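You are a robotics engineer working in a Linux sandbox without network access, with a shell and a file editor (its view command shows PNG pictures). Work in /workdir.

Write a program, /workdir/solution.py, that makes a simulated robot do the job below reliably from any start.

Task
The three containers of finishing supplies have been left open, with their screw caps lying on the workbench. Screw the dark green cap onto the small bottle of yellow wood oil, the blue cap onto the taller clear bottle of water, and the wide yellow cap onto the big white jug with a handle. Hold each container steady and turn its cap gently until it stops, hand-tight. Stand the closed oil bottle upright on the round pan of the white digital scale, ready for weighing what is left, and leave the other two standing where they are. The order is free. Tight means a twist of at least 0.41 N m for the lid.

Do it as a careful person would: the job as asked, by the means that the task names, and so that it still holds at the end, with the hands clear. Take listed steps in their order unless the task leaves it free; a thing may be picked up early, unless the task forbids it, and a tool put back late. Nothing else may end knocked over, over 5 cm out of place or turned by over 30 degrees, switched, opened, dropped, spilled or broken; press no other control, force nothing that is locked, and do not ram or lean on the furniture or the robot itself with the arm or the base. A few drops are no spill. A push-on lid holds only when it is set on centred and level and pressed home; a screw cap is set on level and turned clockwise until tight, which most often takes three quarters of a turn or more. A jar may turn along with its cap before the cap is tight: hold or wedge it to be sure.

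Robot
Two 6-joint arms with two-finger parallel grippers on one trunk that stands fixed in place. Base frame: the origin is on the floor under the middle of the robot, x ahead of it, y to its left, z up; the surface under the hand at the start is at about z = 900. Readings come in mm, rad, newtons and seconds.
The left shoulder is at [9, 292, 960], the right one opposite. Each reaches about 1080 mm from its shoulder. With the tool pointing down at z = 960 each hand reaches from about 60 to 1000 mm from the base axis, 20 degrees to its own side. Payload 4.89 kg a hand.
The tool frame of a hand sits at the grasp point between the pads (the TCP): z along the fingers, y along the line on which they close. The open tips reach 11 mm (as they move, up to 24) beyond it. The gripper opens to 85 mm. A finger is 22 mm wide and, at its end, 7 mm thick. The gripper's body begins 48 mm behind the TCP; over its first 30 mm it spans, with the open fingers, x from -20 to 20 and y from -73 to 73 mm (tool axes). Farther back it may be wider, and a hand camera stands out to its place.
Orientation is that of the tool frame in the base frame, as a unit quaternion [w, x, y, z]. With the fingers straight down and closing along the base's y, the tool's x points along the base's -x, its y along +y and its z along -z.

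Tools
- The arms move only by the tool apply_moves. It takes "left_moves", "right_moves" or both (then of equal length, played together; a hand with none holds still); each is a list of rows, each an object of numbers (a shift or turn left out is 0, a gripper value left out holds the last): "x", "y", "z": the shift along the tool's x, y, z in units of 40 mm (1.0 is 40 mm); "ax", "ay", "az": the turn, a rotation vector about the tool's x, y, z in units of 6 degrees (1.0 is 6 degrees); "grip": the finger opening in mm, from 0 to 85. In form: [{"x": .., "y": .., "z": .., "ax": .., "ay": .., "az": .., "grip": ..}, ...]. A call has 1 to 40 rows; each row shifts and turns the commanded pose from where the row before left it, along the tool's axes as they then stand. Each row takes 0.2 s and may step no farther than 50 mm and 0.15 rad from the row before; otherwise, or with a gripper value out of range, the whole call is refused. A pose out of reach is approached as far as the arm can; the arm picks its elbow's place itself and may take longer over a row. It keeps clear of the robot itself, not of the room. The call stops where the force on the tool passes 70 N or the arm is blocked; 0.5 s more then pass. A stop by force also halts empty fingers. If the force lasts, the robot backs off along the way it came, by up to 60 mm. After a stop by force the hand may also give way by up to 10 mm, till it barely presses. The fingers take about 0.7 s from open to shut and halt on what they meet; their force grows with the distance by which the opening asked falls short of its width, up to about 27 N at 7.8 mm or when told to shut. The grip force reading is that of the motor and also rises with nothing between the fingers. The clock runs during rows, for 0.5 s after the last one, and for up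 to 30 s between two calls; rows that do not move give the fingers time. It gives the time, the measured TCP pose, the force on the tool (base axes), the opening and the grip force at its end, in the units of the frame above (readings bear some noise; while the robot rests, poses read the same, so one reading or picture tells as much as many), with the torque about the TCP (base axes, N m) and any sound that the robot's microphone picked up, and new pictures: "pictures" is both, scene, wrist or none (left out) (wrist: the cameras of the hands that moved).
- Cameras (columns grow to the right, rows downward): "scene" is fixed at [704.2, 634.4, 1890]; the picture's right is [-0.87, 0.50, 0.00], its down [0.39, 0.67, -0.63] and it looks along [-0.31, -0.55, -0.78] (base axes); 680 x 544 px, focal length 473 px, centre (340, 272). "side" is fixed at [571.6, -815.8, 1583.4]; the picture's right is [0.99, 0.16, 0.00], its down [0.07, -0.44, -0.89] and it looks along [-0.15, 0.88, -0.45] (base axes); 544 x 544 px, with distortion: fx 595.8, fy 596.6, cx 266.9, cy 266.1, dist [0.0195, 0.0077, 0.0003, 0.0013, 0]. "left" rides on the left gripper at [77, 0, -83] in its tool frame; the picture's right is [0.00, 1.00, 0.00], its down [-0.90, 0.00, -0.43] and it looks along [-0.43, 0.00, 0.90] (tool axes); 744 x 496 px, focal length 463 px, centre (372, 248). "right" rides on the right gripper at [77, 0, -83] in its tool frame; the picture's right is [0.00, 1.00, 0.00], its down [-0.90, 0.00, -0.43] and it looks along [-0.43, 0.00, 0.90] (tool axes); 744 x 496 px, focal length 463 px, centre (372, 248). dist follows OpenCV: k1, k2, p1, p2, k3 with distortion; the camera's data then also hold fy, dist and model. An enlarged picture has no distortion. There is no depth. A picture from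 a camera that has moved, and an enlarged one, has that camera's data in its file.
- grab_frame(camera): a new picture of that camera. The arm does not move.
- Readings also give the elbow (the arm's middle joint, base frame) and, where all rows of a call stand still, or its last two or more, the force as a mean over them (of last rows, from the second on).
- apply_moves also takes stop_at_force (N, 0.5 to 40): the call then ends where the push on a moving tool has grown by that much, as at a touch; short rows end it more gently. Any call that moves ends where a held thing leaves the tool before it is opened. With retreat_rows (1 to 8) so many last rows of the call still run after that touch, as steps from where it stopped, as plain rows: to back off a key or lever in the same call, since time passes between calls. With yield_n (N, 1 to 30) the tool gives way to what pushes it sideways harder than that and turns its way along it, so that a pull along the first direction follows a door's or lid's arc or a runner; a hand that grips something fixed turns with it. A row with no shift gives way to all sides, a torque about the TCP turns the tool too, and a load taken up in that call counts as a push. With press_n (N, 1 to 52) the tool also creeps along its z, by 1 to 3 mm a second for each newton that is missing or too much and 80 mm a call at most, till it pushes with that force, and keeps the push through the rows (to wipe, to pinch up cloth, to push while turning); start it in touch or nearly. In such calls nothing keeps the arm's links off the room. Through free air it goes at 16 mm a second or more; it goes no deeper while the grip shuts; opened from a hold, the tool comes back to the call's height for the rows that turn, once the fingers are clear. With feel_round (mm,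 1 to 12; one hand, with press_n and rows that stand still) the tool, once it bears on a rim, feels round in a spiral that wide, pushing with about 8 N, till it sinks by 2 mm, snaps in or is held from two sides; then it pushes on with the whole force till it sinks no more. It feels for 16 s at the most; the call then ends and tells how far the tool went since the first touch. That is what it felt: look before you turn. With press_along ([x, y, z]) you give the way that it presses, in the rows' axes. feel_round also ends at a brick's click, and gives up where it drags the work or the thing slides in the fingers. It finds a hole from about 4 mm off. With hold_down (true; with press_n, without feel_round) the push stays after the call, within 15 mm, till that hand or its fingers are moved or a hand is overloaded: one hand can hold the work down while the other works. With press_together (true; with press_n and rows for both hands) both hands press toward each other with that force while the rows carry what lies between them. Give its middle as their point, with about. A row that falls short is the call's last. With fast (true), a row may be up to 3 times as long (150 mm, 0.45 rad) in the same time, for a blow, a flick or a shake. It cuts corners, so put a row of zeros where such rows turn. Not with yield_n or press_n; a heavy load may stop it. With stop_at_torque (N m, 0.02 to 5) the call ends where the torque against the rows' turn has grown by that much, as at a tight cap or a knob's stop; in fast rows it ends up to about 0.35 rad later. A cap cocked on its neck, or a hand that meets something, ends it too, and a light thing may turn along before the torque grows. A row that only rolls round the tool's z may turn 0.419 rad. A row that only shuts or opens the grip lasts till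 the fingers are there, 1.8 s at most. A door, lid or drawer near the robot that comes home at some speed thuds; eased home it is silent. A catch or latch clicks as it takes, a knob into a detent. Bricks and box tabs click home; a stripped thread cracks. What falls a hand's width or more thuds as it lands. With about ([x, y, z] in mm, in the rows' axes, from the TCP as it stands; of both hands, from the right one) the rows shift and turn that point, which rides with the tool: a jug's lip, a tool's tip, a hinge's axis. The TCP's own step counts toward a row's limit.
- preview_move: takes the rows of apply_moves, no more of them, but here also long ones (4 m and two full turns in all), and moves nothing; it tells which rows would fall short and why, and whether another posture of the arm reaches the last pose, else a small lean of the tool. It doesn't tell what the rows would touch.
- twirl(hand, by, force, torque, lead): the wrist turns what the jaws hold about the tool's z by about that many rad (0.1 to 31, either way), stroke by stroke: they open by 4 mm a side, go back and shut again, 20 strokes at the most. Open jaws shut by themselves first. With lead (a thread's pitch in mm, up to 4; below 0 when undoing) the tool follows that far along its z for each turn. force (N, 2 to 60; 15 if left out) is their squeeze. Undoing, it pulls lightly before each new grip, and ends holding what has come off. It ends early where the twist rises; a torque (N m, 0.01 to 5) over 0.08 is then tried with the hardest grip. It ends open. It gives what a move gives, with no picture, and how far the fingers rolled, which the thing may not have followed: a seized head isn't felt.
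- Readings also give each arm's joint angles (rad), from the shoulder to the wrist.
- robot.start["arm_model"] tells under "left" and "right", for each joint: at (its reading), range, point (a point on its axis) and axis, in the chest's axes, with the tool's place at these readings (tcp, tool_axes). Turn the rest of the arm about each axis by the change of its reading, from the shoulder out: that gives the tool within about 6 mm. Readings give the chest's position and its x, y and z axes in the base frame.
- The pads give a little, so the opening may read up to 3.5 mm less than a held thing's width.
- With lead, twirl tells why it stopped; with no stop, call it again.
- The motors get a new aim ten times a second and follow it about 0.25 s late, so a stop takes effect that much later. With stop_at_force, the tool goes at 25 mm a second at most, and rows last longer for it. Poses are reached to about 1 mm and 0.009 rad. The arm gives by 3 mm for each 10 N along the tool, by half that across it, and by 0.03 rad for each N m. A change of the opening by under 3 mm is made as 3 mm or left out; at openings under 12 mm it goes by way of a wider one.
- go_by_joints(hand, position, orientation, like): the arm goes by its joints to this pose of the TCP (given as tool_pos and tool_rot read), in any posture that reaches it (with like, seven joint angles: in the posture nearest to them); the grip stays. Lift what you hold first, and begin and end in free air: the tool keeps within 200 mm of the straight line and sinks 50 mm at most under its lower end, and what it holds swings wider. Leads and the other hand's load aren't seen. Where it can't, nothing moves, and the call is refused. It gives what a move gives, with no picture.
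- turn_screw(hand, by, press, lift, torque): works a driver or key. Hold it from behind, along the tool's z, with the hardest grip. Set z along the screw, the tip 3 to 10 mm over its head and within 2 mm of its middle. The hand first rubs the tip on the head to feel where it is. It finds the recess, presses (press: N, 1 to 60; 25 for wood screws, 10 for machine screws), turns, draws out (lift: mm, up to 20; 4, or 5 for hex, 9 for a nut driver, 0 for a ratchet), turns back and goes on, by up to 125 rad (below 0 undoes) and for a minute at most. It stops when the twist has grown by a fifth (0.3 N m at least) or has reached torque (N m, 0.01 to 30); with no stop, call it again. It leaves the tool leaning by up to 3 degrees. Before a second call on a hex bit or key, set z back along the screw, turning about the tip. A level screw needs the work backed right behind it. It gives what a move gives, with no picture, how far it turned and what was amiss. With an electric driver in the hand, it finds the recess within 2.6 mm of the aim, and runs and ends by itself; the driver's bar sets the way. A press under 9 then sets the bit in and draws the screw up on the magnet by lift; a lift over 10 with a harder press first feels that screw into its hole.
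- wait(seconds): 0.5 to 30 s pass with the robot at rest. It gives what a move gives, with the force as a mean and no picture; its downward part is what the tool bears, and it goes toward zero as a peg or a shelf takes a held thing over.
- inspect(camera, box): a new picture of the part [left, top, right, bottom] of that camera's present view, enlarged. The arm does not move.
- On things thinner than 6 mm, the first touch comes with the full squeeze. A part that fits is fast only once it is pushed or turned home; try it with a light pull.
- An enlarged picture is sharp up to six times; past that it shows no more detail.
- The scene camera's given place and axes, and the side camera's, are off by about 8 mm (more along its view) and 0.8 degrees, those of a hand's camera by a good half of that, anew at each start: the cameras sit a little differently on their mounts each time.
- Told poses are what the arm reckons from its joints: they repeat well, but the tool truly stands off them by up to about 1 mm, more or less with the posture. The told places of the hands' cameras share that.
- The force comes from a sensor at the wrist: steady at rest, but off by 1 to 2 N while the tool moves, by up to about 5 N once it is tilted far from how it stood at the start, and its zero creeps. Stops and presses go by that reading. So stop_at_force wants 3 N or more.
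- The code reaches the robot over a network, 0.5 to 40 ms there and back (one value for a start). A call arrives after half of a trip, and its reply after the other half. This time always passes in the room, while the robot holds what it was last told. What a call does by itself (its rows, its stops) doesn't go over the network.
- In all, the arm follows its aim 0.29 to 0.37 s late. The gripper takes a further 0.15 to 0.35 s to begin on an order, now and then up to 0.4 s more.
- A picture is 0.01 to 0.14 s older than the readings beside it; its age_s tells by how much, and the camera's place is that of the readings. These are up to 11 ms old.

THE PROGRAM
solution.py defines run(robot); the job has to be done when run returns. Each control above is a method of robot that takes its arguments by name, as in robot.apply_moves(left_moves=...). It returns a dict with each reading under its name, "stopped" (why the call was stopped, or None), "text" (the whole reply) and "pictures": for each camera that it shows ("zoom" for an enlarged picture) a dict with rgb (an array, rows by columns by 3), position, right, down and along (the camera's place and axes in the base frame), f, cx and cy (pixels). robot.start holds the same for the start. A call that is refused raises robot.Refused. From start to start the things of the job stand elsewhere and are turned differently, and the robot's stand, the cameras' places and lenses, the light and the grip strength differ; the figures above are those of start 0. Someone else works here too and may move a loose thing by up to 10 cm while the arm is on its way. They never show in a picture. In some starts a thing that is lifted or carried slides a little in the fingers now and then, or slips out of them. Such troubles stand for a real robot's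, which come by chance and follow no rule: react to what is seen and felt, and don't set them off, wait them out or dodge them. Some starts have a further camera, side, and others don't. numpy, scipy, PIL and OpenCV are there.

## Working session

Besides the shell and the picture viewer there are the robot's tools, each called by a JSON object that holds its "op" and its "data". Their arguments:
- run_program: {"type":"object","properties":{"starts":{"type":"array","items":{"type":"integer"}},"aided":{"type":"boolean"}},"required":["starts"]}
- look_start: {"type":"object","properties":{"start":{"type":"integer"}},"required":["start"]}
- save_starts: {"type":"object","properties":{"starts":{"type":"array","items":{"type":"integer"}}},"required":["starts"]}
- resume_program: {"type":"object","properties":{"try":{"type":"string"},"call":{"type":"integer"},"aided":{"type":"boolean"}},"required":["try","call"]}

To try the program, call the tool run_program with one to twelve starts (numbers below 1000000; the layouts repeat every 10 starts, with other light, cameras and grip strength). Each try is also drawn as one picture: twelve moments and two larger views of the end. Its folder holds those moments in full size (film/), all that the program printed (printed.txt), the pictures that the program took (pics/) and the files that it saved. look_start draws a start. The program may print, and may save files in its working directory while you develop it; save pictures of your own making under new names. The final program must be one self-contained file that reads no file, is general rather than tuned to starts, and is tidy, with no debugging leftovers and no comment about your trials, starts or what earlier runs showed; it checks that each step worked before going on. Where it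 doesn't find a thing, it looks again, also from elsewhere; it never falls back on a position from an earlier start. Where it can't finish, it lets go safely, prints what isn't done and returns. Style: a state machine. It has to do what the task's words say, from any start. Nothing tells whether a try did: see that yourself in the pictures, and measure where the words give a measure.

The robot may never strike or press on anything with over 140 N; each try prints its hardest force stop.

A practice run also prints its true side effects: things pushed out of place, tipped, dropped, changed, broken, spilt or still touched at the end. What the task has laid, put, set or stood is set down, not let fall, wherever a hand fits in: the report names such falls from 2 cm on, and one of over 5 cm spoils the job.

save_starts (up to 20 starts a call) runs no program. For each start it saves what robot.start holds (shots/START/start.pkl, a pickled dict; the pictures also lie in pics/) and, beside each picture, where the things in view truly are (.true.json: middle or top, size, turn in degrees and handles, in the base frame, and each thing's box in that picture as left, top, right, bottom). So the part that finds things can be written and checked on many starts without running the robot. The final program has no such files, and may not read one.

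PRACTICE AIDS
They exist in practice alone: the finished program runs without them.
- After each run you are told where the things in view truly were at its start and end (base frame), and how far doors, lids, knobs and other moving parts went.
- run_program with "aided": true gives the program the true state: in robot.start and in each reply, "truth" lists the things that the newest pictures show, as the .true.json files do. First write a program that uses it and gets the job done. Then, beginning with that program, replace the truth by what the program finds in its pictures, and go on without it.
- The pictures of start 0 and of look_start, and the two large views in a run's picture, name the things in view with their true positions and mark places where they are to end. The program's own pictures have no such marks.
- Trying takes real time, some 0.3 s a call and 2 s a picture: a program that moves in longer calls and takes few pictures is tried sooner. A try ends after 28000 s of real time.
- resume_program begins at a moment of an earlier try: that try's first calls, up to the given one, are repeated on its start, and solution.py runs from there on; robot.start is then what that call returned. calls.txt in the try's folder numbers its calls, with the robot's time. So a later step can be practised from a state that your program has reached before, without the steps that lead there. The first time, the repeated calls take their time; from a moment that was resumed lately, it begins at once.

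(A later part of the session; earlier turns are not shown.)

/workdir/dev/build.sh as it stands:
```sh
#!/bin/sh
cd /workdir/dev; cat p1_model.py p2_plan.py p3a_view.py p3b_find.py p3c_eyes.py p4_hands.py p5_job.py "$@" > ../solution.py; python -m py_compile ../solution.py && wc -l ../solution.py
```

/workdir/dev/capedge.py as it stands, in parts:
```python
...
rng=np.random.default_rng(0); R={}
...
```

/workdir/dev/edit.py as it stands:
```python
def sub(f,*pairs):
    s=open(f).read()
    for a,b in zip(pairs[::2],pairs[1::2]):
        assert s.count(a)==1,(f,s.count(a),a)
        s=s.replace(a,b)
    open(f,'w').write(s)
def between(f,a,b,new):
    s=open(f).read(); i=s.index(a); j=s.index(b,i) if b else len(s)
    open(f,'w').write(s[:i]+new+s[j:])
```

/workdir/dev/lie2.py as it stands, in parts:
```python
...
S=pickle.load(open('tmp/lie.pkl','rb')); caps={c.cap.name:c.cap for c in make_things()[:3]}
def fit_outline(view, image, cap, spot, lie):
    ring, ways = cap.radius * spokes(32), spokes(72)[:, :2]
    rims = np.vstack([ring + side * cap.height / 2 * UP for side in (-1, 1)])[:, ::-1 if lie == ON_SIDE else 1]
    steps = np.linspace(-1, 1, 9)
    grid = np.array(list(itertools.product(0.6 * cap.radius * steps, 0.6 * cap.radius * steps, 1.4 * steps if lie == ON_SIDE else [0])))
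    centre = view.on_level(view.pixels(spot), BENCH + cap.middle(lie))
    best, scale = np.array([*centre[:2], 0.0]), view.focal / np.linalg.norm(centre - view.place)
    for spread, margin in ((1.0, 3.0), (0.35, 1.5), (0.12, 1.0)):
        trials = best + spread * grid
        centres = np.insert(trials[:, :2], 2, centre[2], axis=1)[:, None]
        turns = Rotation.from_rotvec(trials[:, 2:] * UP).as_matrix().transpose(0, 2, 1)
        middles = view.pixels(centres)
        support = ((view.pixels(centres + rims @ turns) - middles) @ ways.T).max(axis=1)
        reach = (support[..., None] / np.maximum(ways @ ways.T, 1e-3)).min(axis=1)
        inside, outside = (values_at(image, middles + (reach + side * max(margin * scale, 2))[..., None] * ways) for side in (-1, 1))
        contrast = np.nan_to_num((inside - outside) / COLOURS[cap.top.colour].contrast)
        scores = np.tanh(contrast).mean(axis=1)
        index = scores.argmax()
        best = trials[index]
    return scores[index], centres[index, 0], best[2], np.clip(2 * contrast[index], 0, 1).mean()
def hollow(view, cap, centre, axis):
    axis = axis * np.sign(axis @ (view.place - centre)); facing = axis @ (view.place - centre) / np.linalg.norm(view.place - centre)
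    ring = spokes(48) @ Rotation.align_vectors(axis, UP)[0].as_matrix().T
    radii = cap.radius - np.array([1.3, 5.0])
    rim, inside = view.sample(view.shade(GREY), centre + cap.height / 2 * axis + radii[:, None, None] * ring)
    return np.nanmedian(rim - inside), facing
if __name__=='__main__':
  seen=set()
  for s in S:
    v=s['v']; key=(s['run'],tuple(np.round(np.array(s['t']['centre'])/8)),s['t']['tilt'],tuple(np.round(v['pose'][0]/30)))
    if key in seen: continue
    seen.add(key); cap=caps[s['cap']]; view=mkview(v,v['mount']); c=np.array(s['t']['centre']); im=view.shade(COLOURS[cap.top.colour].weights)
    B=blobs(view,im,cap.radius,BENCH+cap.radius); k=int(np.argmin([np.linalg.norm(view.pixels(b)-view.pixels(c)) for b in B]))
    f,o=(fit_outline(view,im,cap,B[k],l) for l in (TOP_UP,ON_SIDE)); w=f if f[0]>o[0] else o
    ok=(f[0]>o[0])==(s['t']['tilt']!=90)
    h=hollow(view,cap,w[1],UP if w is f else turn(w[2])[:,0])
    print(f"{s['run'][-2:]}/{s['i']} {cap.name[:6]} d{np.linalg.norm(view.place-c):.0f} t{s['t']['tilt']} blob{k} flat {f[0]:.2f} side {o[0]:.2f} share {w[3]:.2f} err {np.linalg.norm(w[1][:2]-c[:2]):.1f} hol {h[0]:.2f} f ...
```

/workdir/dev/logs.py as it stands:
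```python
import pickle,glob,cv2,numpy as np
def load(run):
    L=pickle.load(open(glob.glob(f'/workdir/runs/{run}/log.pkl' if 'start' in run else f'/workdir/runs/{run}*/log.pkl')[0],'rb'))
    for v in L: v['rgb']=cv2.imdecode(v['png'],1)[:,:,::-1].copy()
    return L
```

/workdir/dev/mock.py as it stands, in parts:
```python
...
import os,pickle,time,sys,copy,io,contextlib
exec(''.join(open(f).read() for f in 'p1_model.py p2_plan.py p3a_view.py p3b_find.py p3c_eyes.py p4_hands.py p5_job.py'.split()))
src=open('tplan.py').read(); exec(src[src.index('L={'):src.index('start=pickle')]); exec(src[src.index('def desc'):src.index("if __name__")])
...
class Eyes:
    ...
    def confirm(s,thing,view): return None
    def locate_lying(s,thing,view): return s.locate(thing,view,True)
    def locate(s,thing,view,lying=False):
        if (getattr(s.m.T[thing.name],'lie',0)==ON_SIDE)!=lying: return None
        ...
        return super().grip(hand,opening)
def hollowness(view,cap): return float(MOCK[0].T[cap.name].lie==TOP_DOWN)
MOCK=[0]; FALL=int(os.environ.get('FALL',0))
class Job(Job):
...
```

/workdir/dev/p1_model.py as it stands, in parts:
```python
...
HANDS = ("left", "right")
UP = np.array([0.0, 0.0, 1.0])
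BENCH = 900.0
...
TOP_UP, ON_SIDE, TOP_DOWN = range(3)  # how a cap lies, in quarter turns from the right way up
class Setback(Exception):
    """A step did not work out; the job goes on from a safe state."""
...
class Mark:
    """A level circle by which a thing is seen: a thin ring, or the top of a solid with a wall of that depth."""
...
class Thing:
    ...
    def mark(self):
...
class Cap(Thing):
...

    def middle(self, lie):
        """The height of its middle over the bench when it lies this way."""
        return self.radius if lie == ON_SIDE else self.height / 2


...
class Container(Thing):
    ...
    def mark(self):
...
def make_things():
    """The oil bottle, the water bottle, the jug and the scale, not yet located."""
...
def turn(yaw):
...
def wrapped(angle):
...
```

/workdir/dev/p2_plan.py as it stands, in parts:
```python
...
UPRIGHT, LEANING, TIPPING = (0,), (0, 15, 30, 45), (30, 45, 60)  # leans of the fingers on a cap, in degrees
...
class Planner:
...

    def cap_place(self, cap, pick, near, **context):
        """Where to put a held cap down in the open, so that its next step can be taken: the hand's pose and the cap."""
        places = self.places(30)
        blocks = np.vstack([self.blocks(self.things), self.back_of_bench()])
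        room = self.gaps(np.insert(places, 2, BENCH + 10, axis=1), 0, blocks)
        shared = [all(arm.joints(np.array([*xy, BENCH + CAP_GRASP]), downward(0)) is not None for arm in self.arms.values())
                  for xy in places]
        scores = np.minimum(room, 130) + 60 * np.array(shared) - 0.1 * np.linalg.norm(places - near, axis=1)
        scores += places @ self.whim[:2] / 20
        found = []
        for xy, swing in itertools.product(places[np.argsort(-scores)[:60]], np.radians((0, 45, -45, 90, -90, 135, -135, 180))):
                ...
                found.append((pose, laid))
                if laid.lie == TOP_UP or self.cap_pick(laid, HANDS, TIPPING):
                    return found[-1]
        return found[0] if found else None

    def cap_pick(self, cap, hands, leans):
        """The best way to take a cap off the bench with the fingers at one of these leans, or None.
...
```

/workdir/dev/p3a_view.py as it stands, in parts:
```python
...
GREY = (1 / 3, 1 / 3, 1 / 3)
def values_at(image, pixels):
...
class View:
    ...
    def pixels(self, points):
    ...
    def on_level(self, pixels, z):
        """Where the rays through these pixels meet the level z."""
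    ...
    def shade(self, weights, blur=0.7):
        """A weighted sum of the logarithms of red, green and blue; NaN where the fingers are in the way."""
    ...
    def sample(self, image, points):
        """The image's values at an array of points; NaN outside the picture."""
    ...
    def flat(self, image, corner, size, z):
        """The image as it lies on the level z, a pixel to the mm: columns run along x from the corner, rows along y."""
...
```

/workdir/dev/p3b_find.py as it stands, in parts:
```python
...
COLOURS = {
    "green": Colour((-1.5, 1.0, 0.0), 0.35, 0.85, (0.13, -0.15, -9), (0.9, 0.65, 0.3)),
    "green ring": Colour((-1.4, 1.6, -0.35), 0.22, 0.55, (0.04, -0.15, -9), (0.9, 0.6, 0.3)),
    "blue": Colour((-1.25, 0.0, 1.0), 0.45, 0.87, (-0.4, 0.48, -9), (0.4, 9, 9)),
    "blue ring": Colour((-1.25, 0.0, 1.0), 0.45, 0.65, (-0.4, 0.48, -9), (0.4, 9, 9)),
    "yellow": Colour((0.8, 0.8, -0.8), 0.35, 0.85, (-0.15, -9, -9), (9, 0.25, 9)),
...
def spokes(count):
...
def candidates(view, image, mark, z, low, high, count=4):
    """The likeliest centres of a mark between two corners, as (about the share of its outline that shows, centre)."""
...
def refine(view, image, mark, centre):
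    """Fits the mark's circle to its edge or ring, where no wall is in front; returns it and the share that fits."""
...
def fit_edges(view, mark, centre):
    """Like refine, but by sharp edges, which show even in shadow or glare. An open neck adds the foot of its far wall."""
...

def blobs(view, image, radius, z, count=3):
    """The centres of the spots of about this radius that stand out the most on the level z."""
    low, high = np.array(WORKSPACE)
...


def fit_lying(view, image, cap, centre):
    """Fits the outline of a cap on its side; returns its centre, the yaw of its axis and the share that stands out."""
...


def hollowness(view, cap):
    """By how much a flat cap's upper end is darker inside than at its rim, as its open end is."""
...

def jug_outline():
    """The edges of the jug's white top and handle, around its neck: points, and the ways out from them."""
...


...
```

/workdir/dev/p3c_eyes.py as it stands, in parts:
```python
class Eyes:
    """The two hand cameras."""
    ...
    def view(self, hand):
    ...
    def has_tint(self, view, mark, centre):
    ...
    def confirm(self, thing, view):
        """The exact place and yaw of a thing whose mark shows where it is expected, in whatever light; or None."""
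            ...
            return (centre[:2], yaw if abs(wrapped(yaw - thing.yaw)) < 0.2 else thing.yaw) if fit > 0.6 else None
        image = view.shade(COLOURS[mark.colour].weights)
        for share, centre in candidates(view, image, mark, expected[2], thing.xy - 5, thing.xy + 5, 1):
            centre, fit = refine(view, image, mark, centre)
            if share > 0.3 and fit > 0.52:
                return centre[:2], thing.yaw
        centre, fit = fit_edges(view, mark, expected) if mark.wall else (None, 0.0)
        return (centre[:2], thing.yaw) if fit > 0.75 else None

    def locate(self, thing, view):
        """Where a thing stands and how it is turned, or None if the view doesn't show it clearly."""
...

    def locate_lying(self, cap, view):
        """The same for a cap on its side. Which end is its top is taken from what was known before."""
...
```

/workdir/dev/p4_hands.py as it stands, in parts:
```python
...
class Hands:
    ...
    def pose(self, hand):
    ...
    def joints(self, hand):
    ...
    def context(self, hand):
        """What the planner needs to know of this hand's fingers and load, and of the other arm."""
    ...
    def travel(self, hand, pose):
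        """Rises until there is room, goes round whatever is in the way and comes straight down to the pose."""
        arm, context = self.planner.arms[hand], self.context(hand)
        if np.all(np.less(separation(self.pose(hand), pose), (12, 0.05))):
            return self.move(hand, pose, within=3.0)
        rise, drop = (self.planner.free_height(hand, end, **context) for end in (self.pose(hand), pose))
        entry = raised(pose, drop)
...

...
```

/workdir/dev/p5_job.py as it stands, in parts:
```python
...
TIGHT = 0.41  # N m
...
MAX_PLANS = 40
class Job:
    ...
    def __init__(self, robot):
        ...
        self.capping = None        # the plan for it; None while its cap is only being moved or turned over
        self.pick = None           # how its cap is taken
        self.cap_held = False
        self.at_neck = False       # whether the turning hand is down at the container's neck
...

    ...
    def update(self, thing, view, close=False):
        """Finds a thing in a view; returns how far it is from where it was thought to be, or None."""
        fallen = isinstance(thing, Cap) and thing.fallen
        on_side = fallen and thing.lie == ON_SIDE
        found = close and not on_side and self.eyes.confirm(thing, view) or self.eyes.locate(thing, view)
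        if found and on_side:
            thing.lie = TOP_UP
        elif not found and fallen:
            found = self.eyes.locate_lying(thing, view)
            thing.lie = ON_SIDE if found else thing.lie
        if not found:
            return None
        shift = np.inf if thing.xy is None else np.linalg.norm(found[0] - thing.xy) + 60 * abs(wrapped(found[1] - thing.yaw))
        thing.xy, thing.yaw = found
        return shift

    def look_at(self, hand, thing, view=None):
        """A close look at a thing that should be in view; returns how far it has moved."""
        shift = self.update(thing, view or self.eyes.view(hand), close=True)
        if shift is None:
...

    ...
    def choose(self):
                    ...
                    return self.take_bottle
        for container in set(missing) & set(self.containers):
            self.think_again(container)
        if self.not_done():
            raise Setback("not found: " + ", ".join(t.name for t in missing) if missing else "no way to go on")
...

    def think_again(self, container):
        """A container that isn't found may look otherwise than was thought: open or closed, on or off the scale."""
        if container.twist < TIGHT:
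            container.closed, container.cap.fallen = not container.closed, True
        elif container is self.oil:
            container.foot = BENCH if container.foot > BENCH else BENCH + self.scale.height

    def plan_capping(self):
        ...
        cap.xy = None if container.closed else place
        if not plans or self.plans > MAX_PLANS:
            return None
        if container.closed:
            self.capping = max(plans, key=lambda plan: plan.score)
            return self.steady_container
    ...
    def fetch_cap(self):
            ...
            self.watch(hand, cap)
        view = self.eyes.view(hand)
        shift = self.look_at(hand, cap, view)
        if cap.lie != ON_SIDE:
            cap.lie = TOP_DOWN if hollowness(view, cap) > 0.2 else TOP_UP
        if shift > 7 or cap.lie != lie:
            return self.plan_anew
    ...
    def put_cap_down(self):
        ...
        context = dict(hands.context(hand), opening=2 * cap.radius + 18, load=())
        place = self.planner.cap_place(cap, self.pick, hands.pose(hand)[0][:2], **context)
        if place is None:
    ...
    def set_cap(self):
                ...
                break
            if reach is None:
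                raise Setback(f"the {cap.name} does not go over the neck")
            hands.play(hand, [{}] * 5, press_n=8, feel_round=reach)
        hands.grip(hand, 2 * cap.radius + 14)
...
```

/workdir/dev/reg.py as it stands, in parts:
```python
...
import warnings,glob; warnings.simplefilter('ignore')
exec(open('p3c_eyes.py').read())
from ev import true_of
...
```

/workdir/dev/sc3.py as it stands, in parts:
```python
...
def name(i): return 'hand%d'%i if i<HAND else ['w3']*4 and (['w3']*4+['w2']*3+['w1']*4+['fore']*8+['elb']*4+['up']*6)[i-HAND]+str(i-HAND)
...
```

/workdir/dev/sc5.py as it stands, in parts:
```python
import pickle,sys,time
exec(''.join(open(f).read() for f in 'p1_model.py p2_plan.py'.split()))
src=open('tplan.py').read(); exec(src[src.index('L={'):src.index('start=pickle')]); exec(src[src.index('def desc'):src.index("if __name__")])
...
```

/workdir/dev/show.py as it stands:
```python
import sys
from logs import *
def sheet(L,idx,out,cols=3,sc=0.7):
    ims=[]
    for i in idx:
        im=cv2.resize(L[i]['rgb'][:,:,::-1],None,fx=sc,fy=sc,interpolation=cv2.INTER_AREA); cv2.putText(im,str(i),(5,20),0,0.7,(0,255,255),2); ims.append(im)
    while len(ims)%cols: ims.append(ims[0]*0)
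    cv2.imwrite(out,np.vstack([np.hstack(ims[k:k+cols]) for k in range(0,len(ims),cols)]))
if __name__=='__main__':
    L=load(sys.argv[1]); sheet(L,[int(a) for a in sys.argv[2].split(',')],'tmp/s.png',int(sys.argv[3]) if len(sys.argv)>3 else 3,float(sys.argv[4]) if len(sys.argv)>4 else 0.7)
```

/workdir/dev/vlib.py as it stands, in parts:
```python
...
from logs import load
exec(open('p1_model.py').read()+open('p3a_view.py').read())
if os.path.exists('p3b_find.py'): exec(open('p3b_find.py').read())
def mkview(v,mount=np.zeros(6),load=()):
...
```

```bash
cd /workdir/dev; python lie.py 017_start55 50 100 | cut -c1-150; python ev.py 017_start52 120 128; python ev.py 017_start53 82 100; grep -n "Setback\|steps farther" ../runs/017_start51/printed.txt | tail -2; sed -n 538,548p ../runs/017_start51/trace.txt | cut -c1-150
```

```text
53 blue c look_over before 0 now 0 [380. 169.] yaw 0 hollow 0.29 true [382.0, 169.0, 908.0] yaw -39.0 tilt 180
56 blue c fetch_cap before 0 now 0 [381. 170.] yaw 0 hollow 0.75 true [382.0, 169.0, 908.0] yaw -39.0 tilt 180
57 blue c fetch_cap before 2 now 2 [382. 170.] yaw 0 hollow 0.80 true [382.0, 169.0, 908.0] yaw -39.0 tilt 180
58 blue c look_over before 1 now 0 [397. 346.] yaw 30 hollow 0.07 
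61 blue c fetch_cap before 0 now 0 [401. 345.] yaw 30 hollow 0.03 true [400.0, 346.0, 917.0] yaw 121.0 tilt 90
62 blue c fetch_cap before 0 now 0 [400. 341.] yaw 30 hollow -0.02 true [400.0, 346.0, 917.0] yaw 121.0 tilt 90
63 blue c look_over before 0 now 1 [403. 357.] yaw -15 hollow 0.04 
66 blue c fetch_cap before 1 now 0 [405. 358.] yaw -15 hollow 0.07 true [404.0, 358.0, 917.0] yaw 75.0 tilt 90
67 blue c fetch_cap before 0 now 1 [404. 359.] yaw -18 hollow 0.08 true [404.0, 358.0, 917.0] yaw 75.0 tilt 90
68 blue c fetch_cap before 1 now 0 [405. 358.] yaw -18 hollow 0.08 true [404.0, 358.0, 917.0] yaw 75.0 tilt 90
69 blue c fetch_cap before 0 now 1 [404. 359.] yaw -18 hollow 0.07 true [404.0, 358.0, 917.0] yaw 75.0 tilt 90
70 blue c fetch_cap before 1 now 0 [405. 358.] yaw -18 hollow 0.07 true [404.0, 358.0, 917.0] yaw 75.0 tilt 90
71 blue c fetch_cap before 0 now 1 [404. 359.] yaw -18 hollow 0.06 true [404.0, 358.0, 917.0] yaw 75.0 tilt 90
72 blue c fetch_cap before 1 now 0 [404. 358.] yaw -18 hollow 0.09 true [404.0, 358.0, 917.0] yaw 75.0 tilt 90
73 blue c fetch_cap before 0 now 1 [404. 359.] yaw -18 hollow 0.08 true [404.0, 358.0, 917.0] yaw 75.0 tilt 90
74 blue c fetch_cap before 1 now 0 [405. 358.] yaw -18 hollow 0.08 true [404.0, 358.0, 917.0] yaw 75.0 tilt 90
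75 blue c fetch_cap before 0 now 1 [404. 359.] yaw -18 hollow 0.07 true [404.0, 358.0, 917.0] yaw 75.0 tilt 90
76 blue c fetch_cap before 1 now 0 [405. 358.] yaw -18 hollow 0.07 true [404.0, 358.0, 917.0] yaw 75.0 tilt 90
77 blue c fetch_cap before 0 now 1 [404. 359.] yaw -18 hollow 0.07 true [404.0, 358.0, 917.0] yaw 75.0 tilt 90
78 blue c fetch_cap before 1 now 0 [405. 358.] yaw -18 hollow 0.08 true [404.0, 358.0, 917.0] yaw 75.0 tilt 90
79 blue c fetch_cap before 0 now 1 [404. 359.] yaw -18 hollow 0.07 true [404.0, 358.0, 917.0] yaw 75.0 tilt 90
80 blue c fetch_cap before 1 now 0 [405. 358.] yaw -18 hollow 0.09 true [404.0, 358.0, 917.0] yaw 75.0 tilt 90
81 blue c fetch_cap before 0 now 1 [404. 359.] yaw -18 hollow 0.07 true [404.0, 358.0, 917.0] yaw 75.0 tilt 90
82 blue c fetch_cap before 1 now 0 [405. 358.] yaw -18 hollow 0.08 true [404.0, 358.0, 917.0] yaw 75.0 tilt 90
83 blue c fetch_cap before 0 now 1 [404. 359.] yaw -18 hollow 0.07 true [404.0, 358.0, 917.0] yaw 75.0 tilt 90
84 blue c fetch_cap before 1 now 0 [405. 358.] yaw -18 hollow 0.07 true [404.0, 358.0, 917.0] yaw 75.0 tilt 90
85 blue c fetch_cap before 0 now 1 [404. 359.] yaw -18 hollow 0.08 true [404.0, 358.0, 917.0] yaw 75.0 tilt 90
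86 blue c fetch_cap before 1 now 0 [405. 358.] yaw -18 hollow 0.09 true [404.0, 358.0, 917.0] yaw 75.0 tilt 90
87 blue c fetch_cap before 0 now 1 [404. 359.] yaw -15 hollow 0.08 true [404.0, 358.0, 917.0] yaw 75.0 tilt 90
88 blue c fetch_cap before 1 now 0 [405. 358.] yaw -15 hollow 0.07 true [404.0, 358.0, 917.0] yaw 75.0 tilt 90
89 blue c fetch_cap before 0 now 1 [404. 359.] yaw -18 hollow 0.07 true [404.0, 358.0, 917.0] yaw 75.0 tilt 90
90 blue c fetch_cap before 1 now 0 [405. 358.] yaw -18 hollow 0.09 true [404.0, 358.0, 917.0] yaw 75.0 tilt 90
91 blue c fetch_cap before 0 now 1 [404. 359.] yaw -18 hollow 0.08 true [404.0, 358.0, 917.0] yaw 75.0 tilt 90
92 blue c fetch_cap before 1 now 0 [405. 358.] yaw -18 hollow 0.10 true [404.0, 358.0, 917.0] yaw 75.0 tilt 90
93 blue c fetch_cap before 0 now 1 [404. 359.] yaw -18 hollow 0.07 true [404.0, 358.0, 917.0] yaw 75.0 tilt 90
94 blue c fetch_cap before 1 now 0 [405. 358.] yaw -18 hollow 0.08 true [404.0, 358.0, 917.0] yaw 75.0 tilt 90
120 r [470, 156, 1000] fetch_cap yelC(-0.1,1.2)
121 r [471, 157, 959] fetch_cap yelC(-0.5,1.3)
122 r [647, -359, 1250] ready_hold jug(1.0,1.3)y-2
123 r [647, -358, 1250] ready_hold jug(1.0,1.5)y-2
124 r [647, -358, 1250] set_cap jug(0.7,1.3)y-2
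125 r [665, -376, 1206] tighten -jug
126 l [590, 230, 1350] look_over sca(-1.1,2.5) oil(0.5,1.7) wat(-0.2,1.5) -jug
127 r [590, -410, 1350] look_over jug(1.7,0.9)y-2
82 r [520, -330, 1350] look_over -oil jug(-1.1,-0.1)y-2
83 l [651, 330, 1350] look_over oil(0.1,-1.2)
84 r [544, -13, 1001] fetch_cap yelC(-2.6,0.5)
85 r [542, -11, 1015] fetch_cap yelC(-2.0,1.3)
86 l [420, 230, 1350] look_over sca(-1.2,-1.3) -oil wat(-1.1,-1.1) -jug yelC?[638, -135]
87 r [520, -330, 1350] look_over -oil jug(-1.2,-0.1)y-3
88 l [650, 331, 1350] look_over oil(0.4,-1.1)
89 r [639, -135, 1016] fetch_cap -yelC
90 l [420, 230, 1350] look_over sca(-0.6,-1.5) -oil wat(-0.7,-1.1) -jug yelC?[639, -135]
91 r [520, -330, 1351] look_over -oil jug(-1.2,-0.7)y-2
92 l [650, 330, 1349] look_over oil(-0.0,-1.6)
93 r [638, -134, 1016] fetch_cap yelC(-0.2,-0.2)
94 r [520, -330, 1350] look_over -sca -oil -wat jug(-1.6,-0.0)y-2 yelC?[637, -164]
95 l [650, 330, 1350] look_over sca(0.2,-1.1) oil(0.5,-1.8) -wat
96 l [420, 230, 1350] look_over wat(-1.0,-1.1)
97 r [637, -164, 1001] fetch_cap yelC(-0.8,-0.0)
98 r [636, -163, 960] fetch_cap yelC(-0.7,0.1)
99 r [507, -382, 1251] ready_hold jug(-0.7,0.8)y0
8:Setback in steady_container: the right arm did not get through: it fell short
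10:Setback in steady_container: row 1 steps farther than a row can; nothing moved
1001.5 l travel<_steady_drop n11 p[517.7, 244.1, 1149.2] q6 1.131 F[-1.9, 1.2, -1.8] T-0.29 w47.2/30.5   {'left hand out of reach, approached as far a
1002.4 l grip<recover n1 p[517.7, 244.0, 1149.2] q6 1.131 F[-2.3, 0.9, -2.1] T-0.3 w47.2/30.5   {'stops so far': '2, the hardest at 325 N'}
1003.3 r move<travel<recover n1 p[329.8, -330.0, 1350.3] q6 -0.166 F[-0.4, 0.3, 0.4] T0.0 w85.2/0.1   {'stops so far': '2, the hardest at 325 N'}
1007.1 l travel<put_cap_down n15 p[530.2, 269.6, 1019.3] q6 -0.229 F[-0.1, 1.3, -0.3] T-0.01 w47.2/30.8   {'stops so far': '2, the hardest at 325 N'}
1008.0 l move<travel<put_cap_down n1 p[529.1, 269.7, 1019.4] q6 -0.225 F[0.0, 1.0, -0.1] T-0.02 w47.2/31.2   {'stops so far': '2, the hardest at 325 N
1009.9 l move<put_cap_down n6 p[530.3, 269.7, 940.2] q6 -0.23 F[0.0, 0.8, 0.0] T-0.01 w47.2/31.2   {'stops so far': '2, the hardest at 325 N'}
1012.0 l lower<put_cap_down n7 p[530.1, 269.7, 925.9] q6 -0.229 F[-0.2, 0.6, 2.4] T0.0 w47.2/30.5   {'stops so far': '2, the hardest at 325 N'}
1013.3 l grip<put_cap_down n1 p[530.3, 269.7, 925.0] q6 -0.229 F[0.4, 0.5, -0.3] T-0.01 w66.0/0.0   {'stops so far': '2, the hardest at 325 N'}
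1015.4 l move<put_cap_down n7 p[529.4, 269.5, 1019.3] q6 -0.229 F[0.4, 0.4, -0.8] T-0.03 w66.0/0.1   {'stops so far': '2, the hardest at 325 N'}
1016.2 r move<travel<rest<put_cap_down n1 p[330.9, -330.2, 1349.5] q6 -0.166 F[-0.5, 0.1, 0.6] T0.01 w85.2/0.1   {'stops so far': '2, the hardest at 3
1019.6 l travel<rest<put_cap_down n13 p[330.1, 330.7, 1351.4] q6 -0.173 F[0.0, 0.6, -0.4] T-0.02 w66.0/0.1   {'stops so far': '2, the hardest at 325 N
```

```bash
cd /workdir/dev; python show.py 017_start52 124,125 2 0.9; python why.py 017_start52 125:jug; python - <<'E'
from vlib import *
L=load('017_start52'); v=L[125]; view=mkview(v,v['mount']); m,foot=v['marks']['jug']; m=Mark(*m); print(m, [t for t in v['truth'] if t['name'] in('lid',) or 'jug' in t['name']], v['belief']['jug'])
print(fit_edges(view,m,np.array([*v['belief']['jug'][0],foot+m.height])))
E
grep -n "set_cap\|tighten" ../runs/017_start52/trace.txt | awk -F: '$1>880' | head -14 | cut -c1-200
```

```text
125 jug vis 1.00 px [362. 310.] share 0.86 fit 0.19 err [-2.4  2.7] tint [ 0.84 -0.88 -0.67] outline 0.56
Mark(colour='yellow', radius=22.8, height=272.5, wall=20.5) [{'name': 'deionised water jug', 'centre': [664.0, -377.0, 1034.0], 'size': [170.0, 118.0, 268.0], 'yaw': 50.0, 'tilt': 0, 'foot_top_z': [900.0, 1168.0], 'handles': [[708.0, -324.0, 1071.0]]}, {'name': 'lid', 'centre': [664.0, -377.0, 1163.0], 'size': [48.0, 48.0, 22.0], 'yaw': 112.0, 'tilt': 0, 'foot_top_z': [1152.0, 1174.0]}, {'name': 'lid', 'centre': [668.0, 21.0, 1083.0], 'size': [34.0, 34.0, 16.0], 'yaw': -149.0, 'tilt': 0, 'foot_top_z': [1075.0, 1091.0]}] (array([ 664.68094854, -375.72252874]), np.float64(0.8377580409572782), 900.0)
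(array([ 664.38094854, -374.82252874, 1172.5       ]), np.float32(0.70013994))
895:1908.1 r travel<set_cap n6 p[664.4, -375.5, 1237.8] q6 -1.838 F[0.2, 0.5, 0.2] T0.01 w47.5/25.7  
896:1909.0 r move<travel<set_cap n1 p[664.3, -375.4, 1238.6] q6 -1.829 F[-0.2, 0.2, 0.2] T0.01 w47.5/25.5  
897:1910.2 r move<travel<set_cap n2 p[664.6, -376.5, 1218.8] q6 -1.831 F[0.6, 0.7, 1.9] T0.03 w47.5/25.9  
898:1911.5 r move<set_cap n3 p[664.8, -375.2, 1202.3] q6 -1.84 F[0.8, -0.1, 1.1] T0.01 w47.5/25.7  
899:1913.3 r lower<set_cap n15 p[665.1, -375.3, 1194.1] q6 -1.838 F[0.3, 0.4, 2.4] T0.01 w47.5/25.4 stopped in row 6 (right hand): the force on the tool changed by as much as was asked; the commanded 
900:1919.1 r set_cap n5 p[663.9, -377.1, 1178.4] q6 -1.843 F[0.9, -0.1, 2.6] T0.02 w47.5/25.4 stopped in row 5 (right hand): it sank and bears again, or is held from two sides; the commanded pose is n
901:1920.8 r grip<set_cap n1 p[663.9, -377.1, 1178.5] q6 -1.843 F[0.7, -0.1, 1.1] T0.02 w61.7/0.1  
902:1922.1 r move<set_cap n3 p[663.9, -377.1, 1205.8] q6 -1.843 F[-0.1, 0.2, -0.7] T0.0 w61.7/0.0  
903:1923.1 r move<travel<tighten n1 p[664.9, -375.9, 1205.8] q6 -1.838 F[0.1, 0.0, 0.6] T-0.01 w61.7/0.0  
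932:1978.7 r grip<tighten n1 p[665.3, -376.5, 1267.9] q6 -0.152 F[0.2, 0.0, 0.3] T0.0 w62.4/0.1  
933:1981.0 r travel<tighten n8 p[664.8, -376.2, 1225.8] q6 -1.051 F[0.2, -0.6, 1.2] T0.02 w62.4/0.1  
934:1982.0 r move<travel<tighten n1 p[664.2, -376.4, 1224.9] q6 -1.052 F[0.1, 0.5, 1.2] T0.03 w62.4/0.0  
935:1982.9 r move<travel<tighten n1 p[664.2, -376.4, 1205.1] q6 -1.04 F[-0.3, 0.5, 1.3] T0.02 w62.4/0.1  
936:1985.0 r move<tighten n4 p[666.7, -374.5, 1178.4] q6 -1.049 F[-0.1, 0.6, 0.9] T0.03 w62.4/0.0  
```

View /workdir/dev/tmp/s.png

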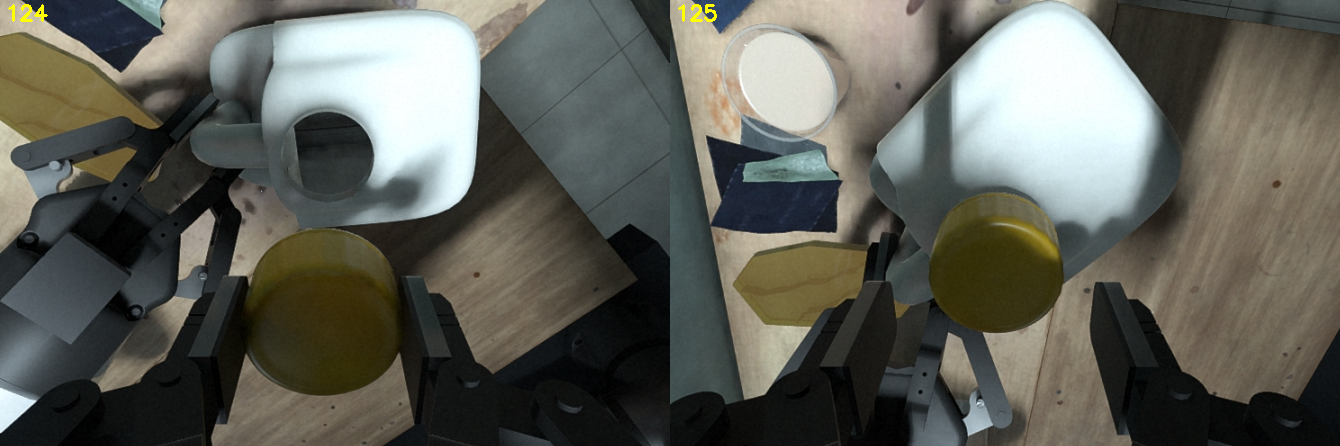

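```bash
cd /workdir/dev; python - <<'E'
from edit import *
between('p3b_find.py','def fit_lying','def jug_outline','''def fit_outline(view, image, cap, spot, lie):
    """Fits a cap's outline, flat or on its side; returns a score, the share that stands out, its centre and its axis."""
    ring, ways, steps = cap.radius * spokes(32), spokes(72)[:, :2], np.linspace(-1, 1, 9)
    order = slice(None, None, -1 if lie == ON_SIDE else 1)
    rims = np.vstack([ring + side * cap.height / 2 * UP for side in (-1, 1)])[:, order]
    grid = np.array(list(itertools.product(steps, steps, steps if lie == ON_SIDE else [0])))
    centre = view.on_level(view.pixels(spot), BENCH + cap.middle(lie))
    best, scale = np.array([*centre[:2], 0.0]), view.focal / np.linalg.norm(centre - view.place)
    for spread, margin in ((1.0, 3.0), (0.35, 1.5), (0.12, 1.0)):
        trials = best + spread * grid * [0.6 * cap.radius, 0.6 * cap.radius, 1.4]
        centres = np.insert(trials[:, :2], 2, centre[2], axis=1)[:, None]
        turns = Rotation.from_rotvec(trials[:, 2:] * UP).as_matrix().transpose(0, 2, 1)
        middles = view.pixels(centres)
        support = ((view.pixels(centres + rims @ turns) - middles) @ ways.T).max(axis=1)
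        reach = (support[..., None] / np.maximum(ways @ ways.T, 1e-3)).min(axis=1)
        inside, outside = (values_at(image, middles + (reach + side * max(margin * scale, 2))[..., None] * ways)
                           for side in (-1, 1))
        contrast = np.nan_to_num((inside - outside) / COLOURS[cap.top.colour].contrast)
        scores = np.tanh(contrast).mean(axis=1)
        index = scores.argmax()
        best = trials[index]
    return scores[index], np.clip(2 * contrast[index], 0, 1).mean(), centres[index, 0], UP[order] @ turns[index]


def top_way(view, cap, centre, axis):
    """Which way along its axis a cap's top faces. Its open end is darker inside than at the rim."""
    sight = view.place - centre
    near = axis * np.copysign(1, axis @ sight)
    if view.focal * (near @ sight) / (sight @ sight) < 0.35:
        return axis * np.copysign(1, axis @ cap.top_way())
    ring = spokes(48) @ Rotation.align_vectors(near, UP)[0].as_matrix().T
    radii = cap.radius - np.array([1.3, 5.0])
    rim, inside = view.sample(view.shade(GREY), centre + cap.height / 2 * near + radii[:, None, None] * ring)
    return -near if np.nanmedian(rim - inside) > 0.38 else near


''')
sub('p3b_find.py','def blobs(view, image, radius, z, count=3):','def blobs(view, image, radius, z, count=4):')
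sub('p1_model.py','''    def middle(self, lie):''','''    def top_way(self):
        angle = self.lie * np.pi / 2
        return turn(self.yaw) @ [np.sin(angle), 0.0, np.cos(angle)]

    def middle(self, lie):''')
between('p3c_eyes.py','    def locate_lying',None,'''    def locate_fallen(self, cap, view, flat):
        """Place, yaw and lie of a cap that may lie any way up, or None; flat is a place where it seems to lie flat."""
        image, found = view.shade(COLOURS[cap.top.colour].weights), []
        spots = [np.array([*xy, BENCH + cap.height]) for xy in (flat, cap.xy) if xy is not None]
        spots += blobs(view, image, cap.radius, BENCH + cap.radius) if flat is None else []
        for spot, lie in itertools.product(spots, (TOP_UP, ON_SIDE)):
            score, share, centre, axis = fit_outline(view, image, cap, spot, lie)
            if flat is not None or share > 0.78 and self.has_tint(view, replace(cap.top, radius=cap.height / 2), centre):
                found.append((score, centre, axis))
        if not found:
            return None
        _, centre, axis = max(found, key=lambda item: item[0])
        way = top_way(view, cap, centre, axis)
        lie = round(1 - way[2])
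        if lie == ON_SIDE:
            return centre[:2], np.arctan2(way[1], way[0]), lie
        return flat if flat is not None and lie == TOP_UP else centre[:2], cap.yaw, lie
''')
sub('p3c_eyes.py','''        image = view.shade(COLOURS[mark.colour].weights)
        for share, centre in candidates(view, image, mark, expected[2], thing.xy - 5, thing.xy + 5, 1):
            centre, fit = refine(view, image, mark, centre)
            if share > 0.3 and fit > 0.52:
                return centre[:2], thing.yaw
''','''        weights = COLOURS[mark.colour].weights
        for image in (view.shade(weights), view.shade(weights - np.mean(weights))):
            for share, centre in candidates(view, image, mark, expected[2], thing.xy - 5, thing.xy + 5, 1):
                centre, fit = refine(view, image, mark, centre)
                if share > 0.3 and fit > 0.52:
                    return centre[:2], thing.yaw
''')
sub('p5_job.py','''        fallen = isinstance(thing, Cap) and thing.fallen
        on_side = fallen and thing.lie == ON_SIDE
        found = close and not on_side and self.eyes.confirm(thing, view) or self.eyes.locate(thing, view)
        if found and on_side:
            thing.lie = TOP_UP
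        elif not found and fallen:
            found = self.eyes.locate_lying(thing, view)
            thing.lie = ON_SIDE if found else thing.lie
        if not found:
            return None
''','''        found = close and self.eyes.confirm(thing, view) or self.eyes.locate(thing, view)
        if isinstance(thing, Cap) and thing.fallen:
            found = self.eyes.locate_fallen(thing, view, found and found[0])
            thing.lie = found[2] if found else thing.lie
        if not found:
            return None
''','thing.xy, thing.yaw = found\n','thing.xy, thing.yaw = found[:2]\n',
'''    def look_at(self, hand, thing, view=None):''','''    def look_at(self, hand, thing):''',
'''view or self.eyes.view(hand), close=True)''','''self.eyes.view(hand), close=True)''',
'''        view = self.eyes.view(hand)
        shift = self.look_at(hand, cap, view)
        if cap.lie != ON_SIDE:
            cap.lie = TOP_DOWN if hollowness(view, cap) > 0.2 else TOP_UP
        if shift > 7 or cap.lie != lie:''','''        if self.look_at(hand, cap) > 7 or cap.lie != lie:''',
'''        for container in set(missing) & set(self.containers):
            self.think_again(container)
''','''        for thing in missing:
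            self.think_again(thing)
''',
'''    def think_again(self, container):
        """A container that isn't found may look otherwise than was thought: open or closed, on or off the scale."""
        if container.twist < TIGHT:
            container.closed, container.cap.fallen = not container.closed, True
        elif container is self.oil:
            container.foot = BENCH if container.foot > BENCH else BENCH + self.scale.height
''','''    def think_again(self, thing):
        """What isn't found may look otherwise than was thought: tipped over, open or closed, on or off the scale."""
        if isinstance(thing, Cap):
            thing.fallen = True
        elif thing in self.containers and thing.twist < TIGHT:
            thing.closed, thing.cap.fallen = not thing.closed, True
        elif thing is self.oil:
            thing.foot = BENCH if thing.foot > BENCH else BENCH + self.scale.height
''',
'''            if reach is None:
''','''            if reach is None:
                cap.fallen = True
''',
'''        if not plans or self.plans > MAX_PLANS:
            return None
''','''        if not plans or self.plans > MAX_PLANS:
            return None
        self.turners = [plan.hand for plan in plans]
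''',
'''        self.pick = None           # how its cap is taken
''','''        self.turners = HANDS       # the hands that could turn its cap
        self.pick = None           # how its cap is taken
''',
'cap_place(cap, self.pick, hands.pose(hand)[0][:2], **context)','cap_place(cap, self.pick, hands.pose(hand)[0][:2], self.turners, **context)')
sub('p2_plan.py','def cap_place(self, cap, pick, near, **context):','def cap_place(self, cap, pick, near, turners, **context):',
'''        scores += places @ self.whim[:2] / 20
''','''        scores += self.random.normal(0, 1 + np.abs(self.whim).mean(), len(places))
''',
'''                if laid.lie == TOP_UP or self.cap_pick(laid, HANDS, TIPPING):
''','''                if self.cap_pick(laid, *((turners, UPRIGHT) if laid.lie == TOP_UP else (HANDS, TIPPING))):
''')
E
cat > lie3.py <<'E'
from vlib import *
import warnings; warnings.simplefilter('ignore')
exec(open('p3c_eyes.py').read())
S=pickle.load(open('tmp/lie.pkl','rb')); seen=set(); n=0; t0=time.time(); E=[]
for s in S:
    v=s['v']; key=(s['run'],tuple(np.round(np.array(s['t']['centre'])/8)),s['t']['tilt'],tuple(np.round(v['pose'][0]/30)))
    if key in seen: continue
    seen.add(key); cap={c.cap.name:c.cap for c in make_things()[:3]}[s['cap']]; view=mkview(v,v['mount']); c=np.array(s['t']['centre'])
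    eyes=Eyes.__new__(Eyes); eyes.wood={v['hand']:v['wood']}; cap.xy=v['belief'][cap.name][0]
    f=s['close'] and eyes.confirm(cap,view) or eyes.locate(cap,view); r=eyes.locate_fallen(cap,view,f and f[0]); n+=1
    bad=r is None or r[2]!=s['t']['tilt']//90 or np.linalg.norm(r[0]-c[:2])>2.6
    if r: E.append(np.linalg.norm(r[0]-c[:2]))
    if bad: print(f"{s['run'][-2:]}/{s['i']} {cap.name[:6]} d{np.linalg.norm(view.place-c):.0f} px {view.pixels(c).round()} t{s['t']['tilt']}",f is not None,r and (np.round(r[0]-c[:2],1),r[2]))
print(n,(time.time()-t0)/n,np.percentile(E,[50,90,100]))
E
python lie3.py
```

```text
50/56 dark g d528 px [421.  76.] t180 False None
50/64 dark g d537 px [313. 131.] t0 False None
96 0.39152995496988297 [1.06858814 1.85159414 2.44508493]
```

```bash
cd /workdir/dev; python - <<'E'
from edit import *
sub('mock.py','''    def locate_lying(s,thing,view): return s.locate(thing,view,True)
''','''    def locate_fallen(s,thing,view,flat):
        t=s.m.T[thing.name]; r=s.locate(thing,view,t.lie==ON_SIDE)
        return r and (r[0],t.yaw if t.lie==ON_SIDE and s.m.rng.random()<.5 or abs(wrapped(t.yaw-thing.yaw))<1.5 and t.lie==ON_SIDE else r[1],t.lie)
''','''def hollowness(view,cap): return float(MOCK[0].T[cap.name].lie==TOP_DOWN)
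''','')
sub('p4_hands.py','''        arm, context = self.planner.arms[hand], self.context(hand)
''','''        arm, context = self.planner.arms[hand], self.context(hand)
        if np.any((self.joints(hand) < arm.LOW - 0.3) | (self.joints(hand) > arm.HIGH + 0.3)):
            raise Setback(f"the {hand} arm is in a posture that is not safe to go on from")
''')
E
export OMP_NUM_THREADS=1 OPENBLAS_NUM_THREADS=1; time python mock.py 1 0 40 2>&1 | cut -c1-330
```

```text
(3, 23, 1) ok cpu 23 calls 398 rows 1858 pics 94 least -5 ['toward', 'lower', 'carry_bottle', 'run'] {'steady_container: the oil bottle is not to be seen': 1}
       moved oil bottle to [524. 215.] 0 | cap put at [638.  76.] lie 0
(4, 24, 1) ok cpu 21 calls 365 rows 1651 pics 89 least -11 ['travel', 'fetch_cap', 'run', 'trial'] 
       moved jug to [ 410. -374.] -108
(4, 34, 1) ok cpu 21 calls 364 rows 1697 pics 89 least -8 ['toward', 'move', 'fetch_cap', 'run'] 
       moved oil bottle to [366. 175.] 0
40 of 40
real	8m58.265s
user	16m37.819s
sys	0m30.727s
```

```bash
cd /workdir/dev; export OMP_NUM_THREADS=1 OPENBLAS_NUM_THREADS=1; time FALL=1 timeout 560 python mock.py 0 0 24 2>&1 | cut -c1-400; ./build.sh dbg.py drop.py
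```

```text
(8, 8, 0) FAIL cpu 54 calls 1063 rows 4527 pics 280 least 10  {'choose: not found: scale': 16}
       moved yellow cap to [ 673. -208.] 0 | moved yellow cap to [ 716. -286.] 0 | moved: fell, lie 1
(7, 17, 0) FAIL cpu 71 calls 1042 rows 4251 pics 276 least 12  {'choose: not found: scale': 16}
       moved yellow cap to [ 583. -416.] 0 | moved yellow cap to [ 639. -404.] 0 | moved: fell, lie 2
(2, 22, 0) FAIL cpu 47 calls 1181 rows 5277 pics 306 least 9  {'choose: not found: scale, blue cap': 16}
       moved blue cap to [ 750. -419.] 0 | moved blue cap to [ 720. -471.] 0 | moved: fell, lie 1
21 of 24
1701 ../solution.py
real	6m49.381s
user	12m46.147s
sys	0m33.556s
```

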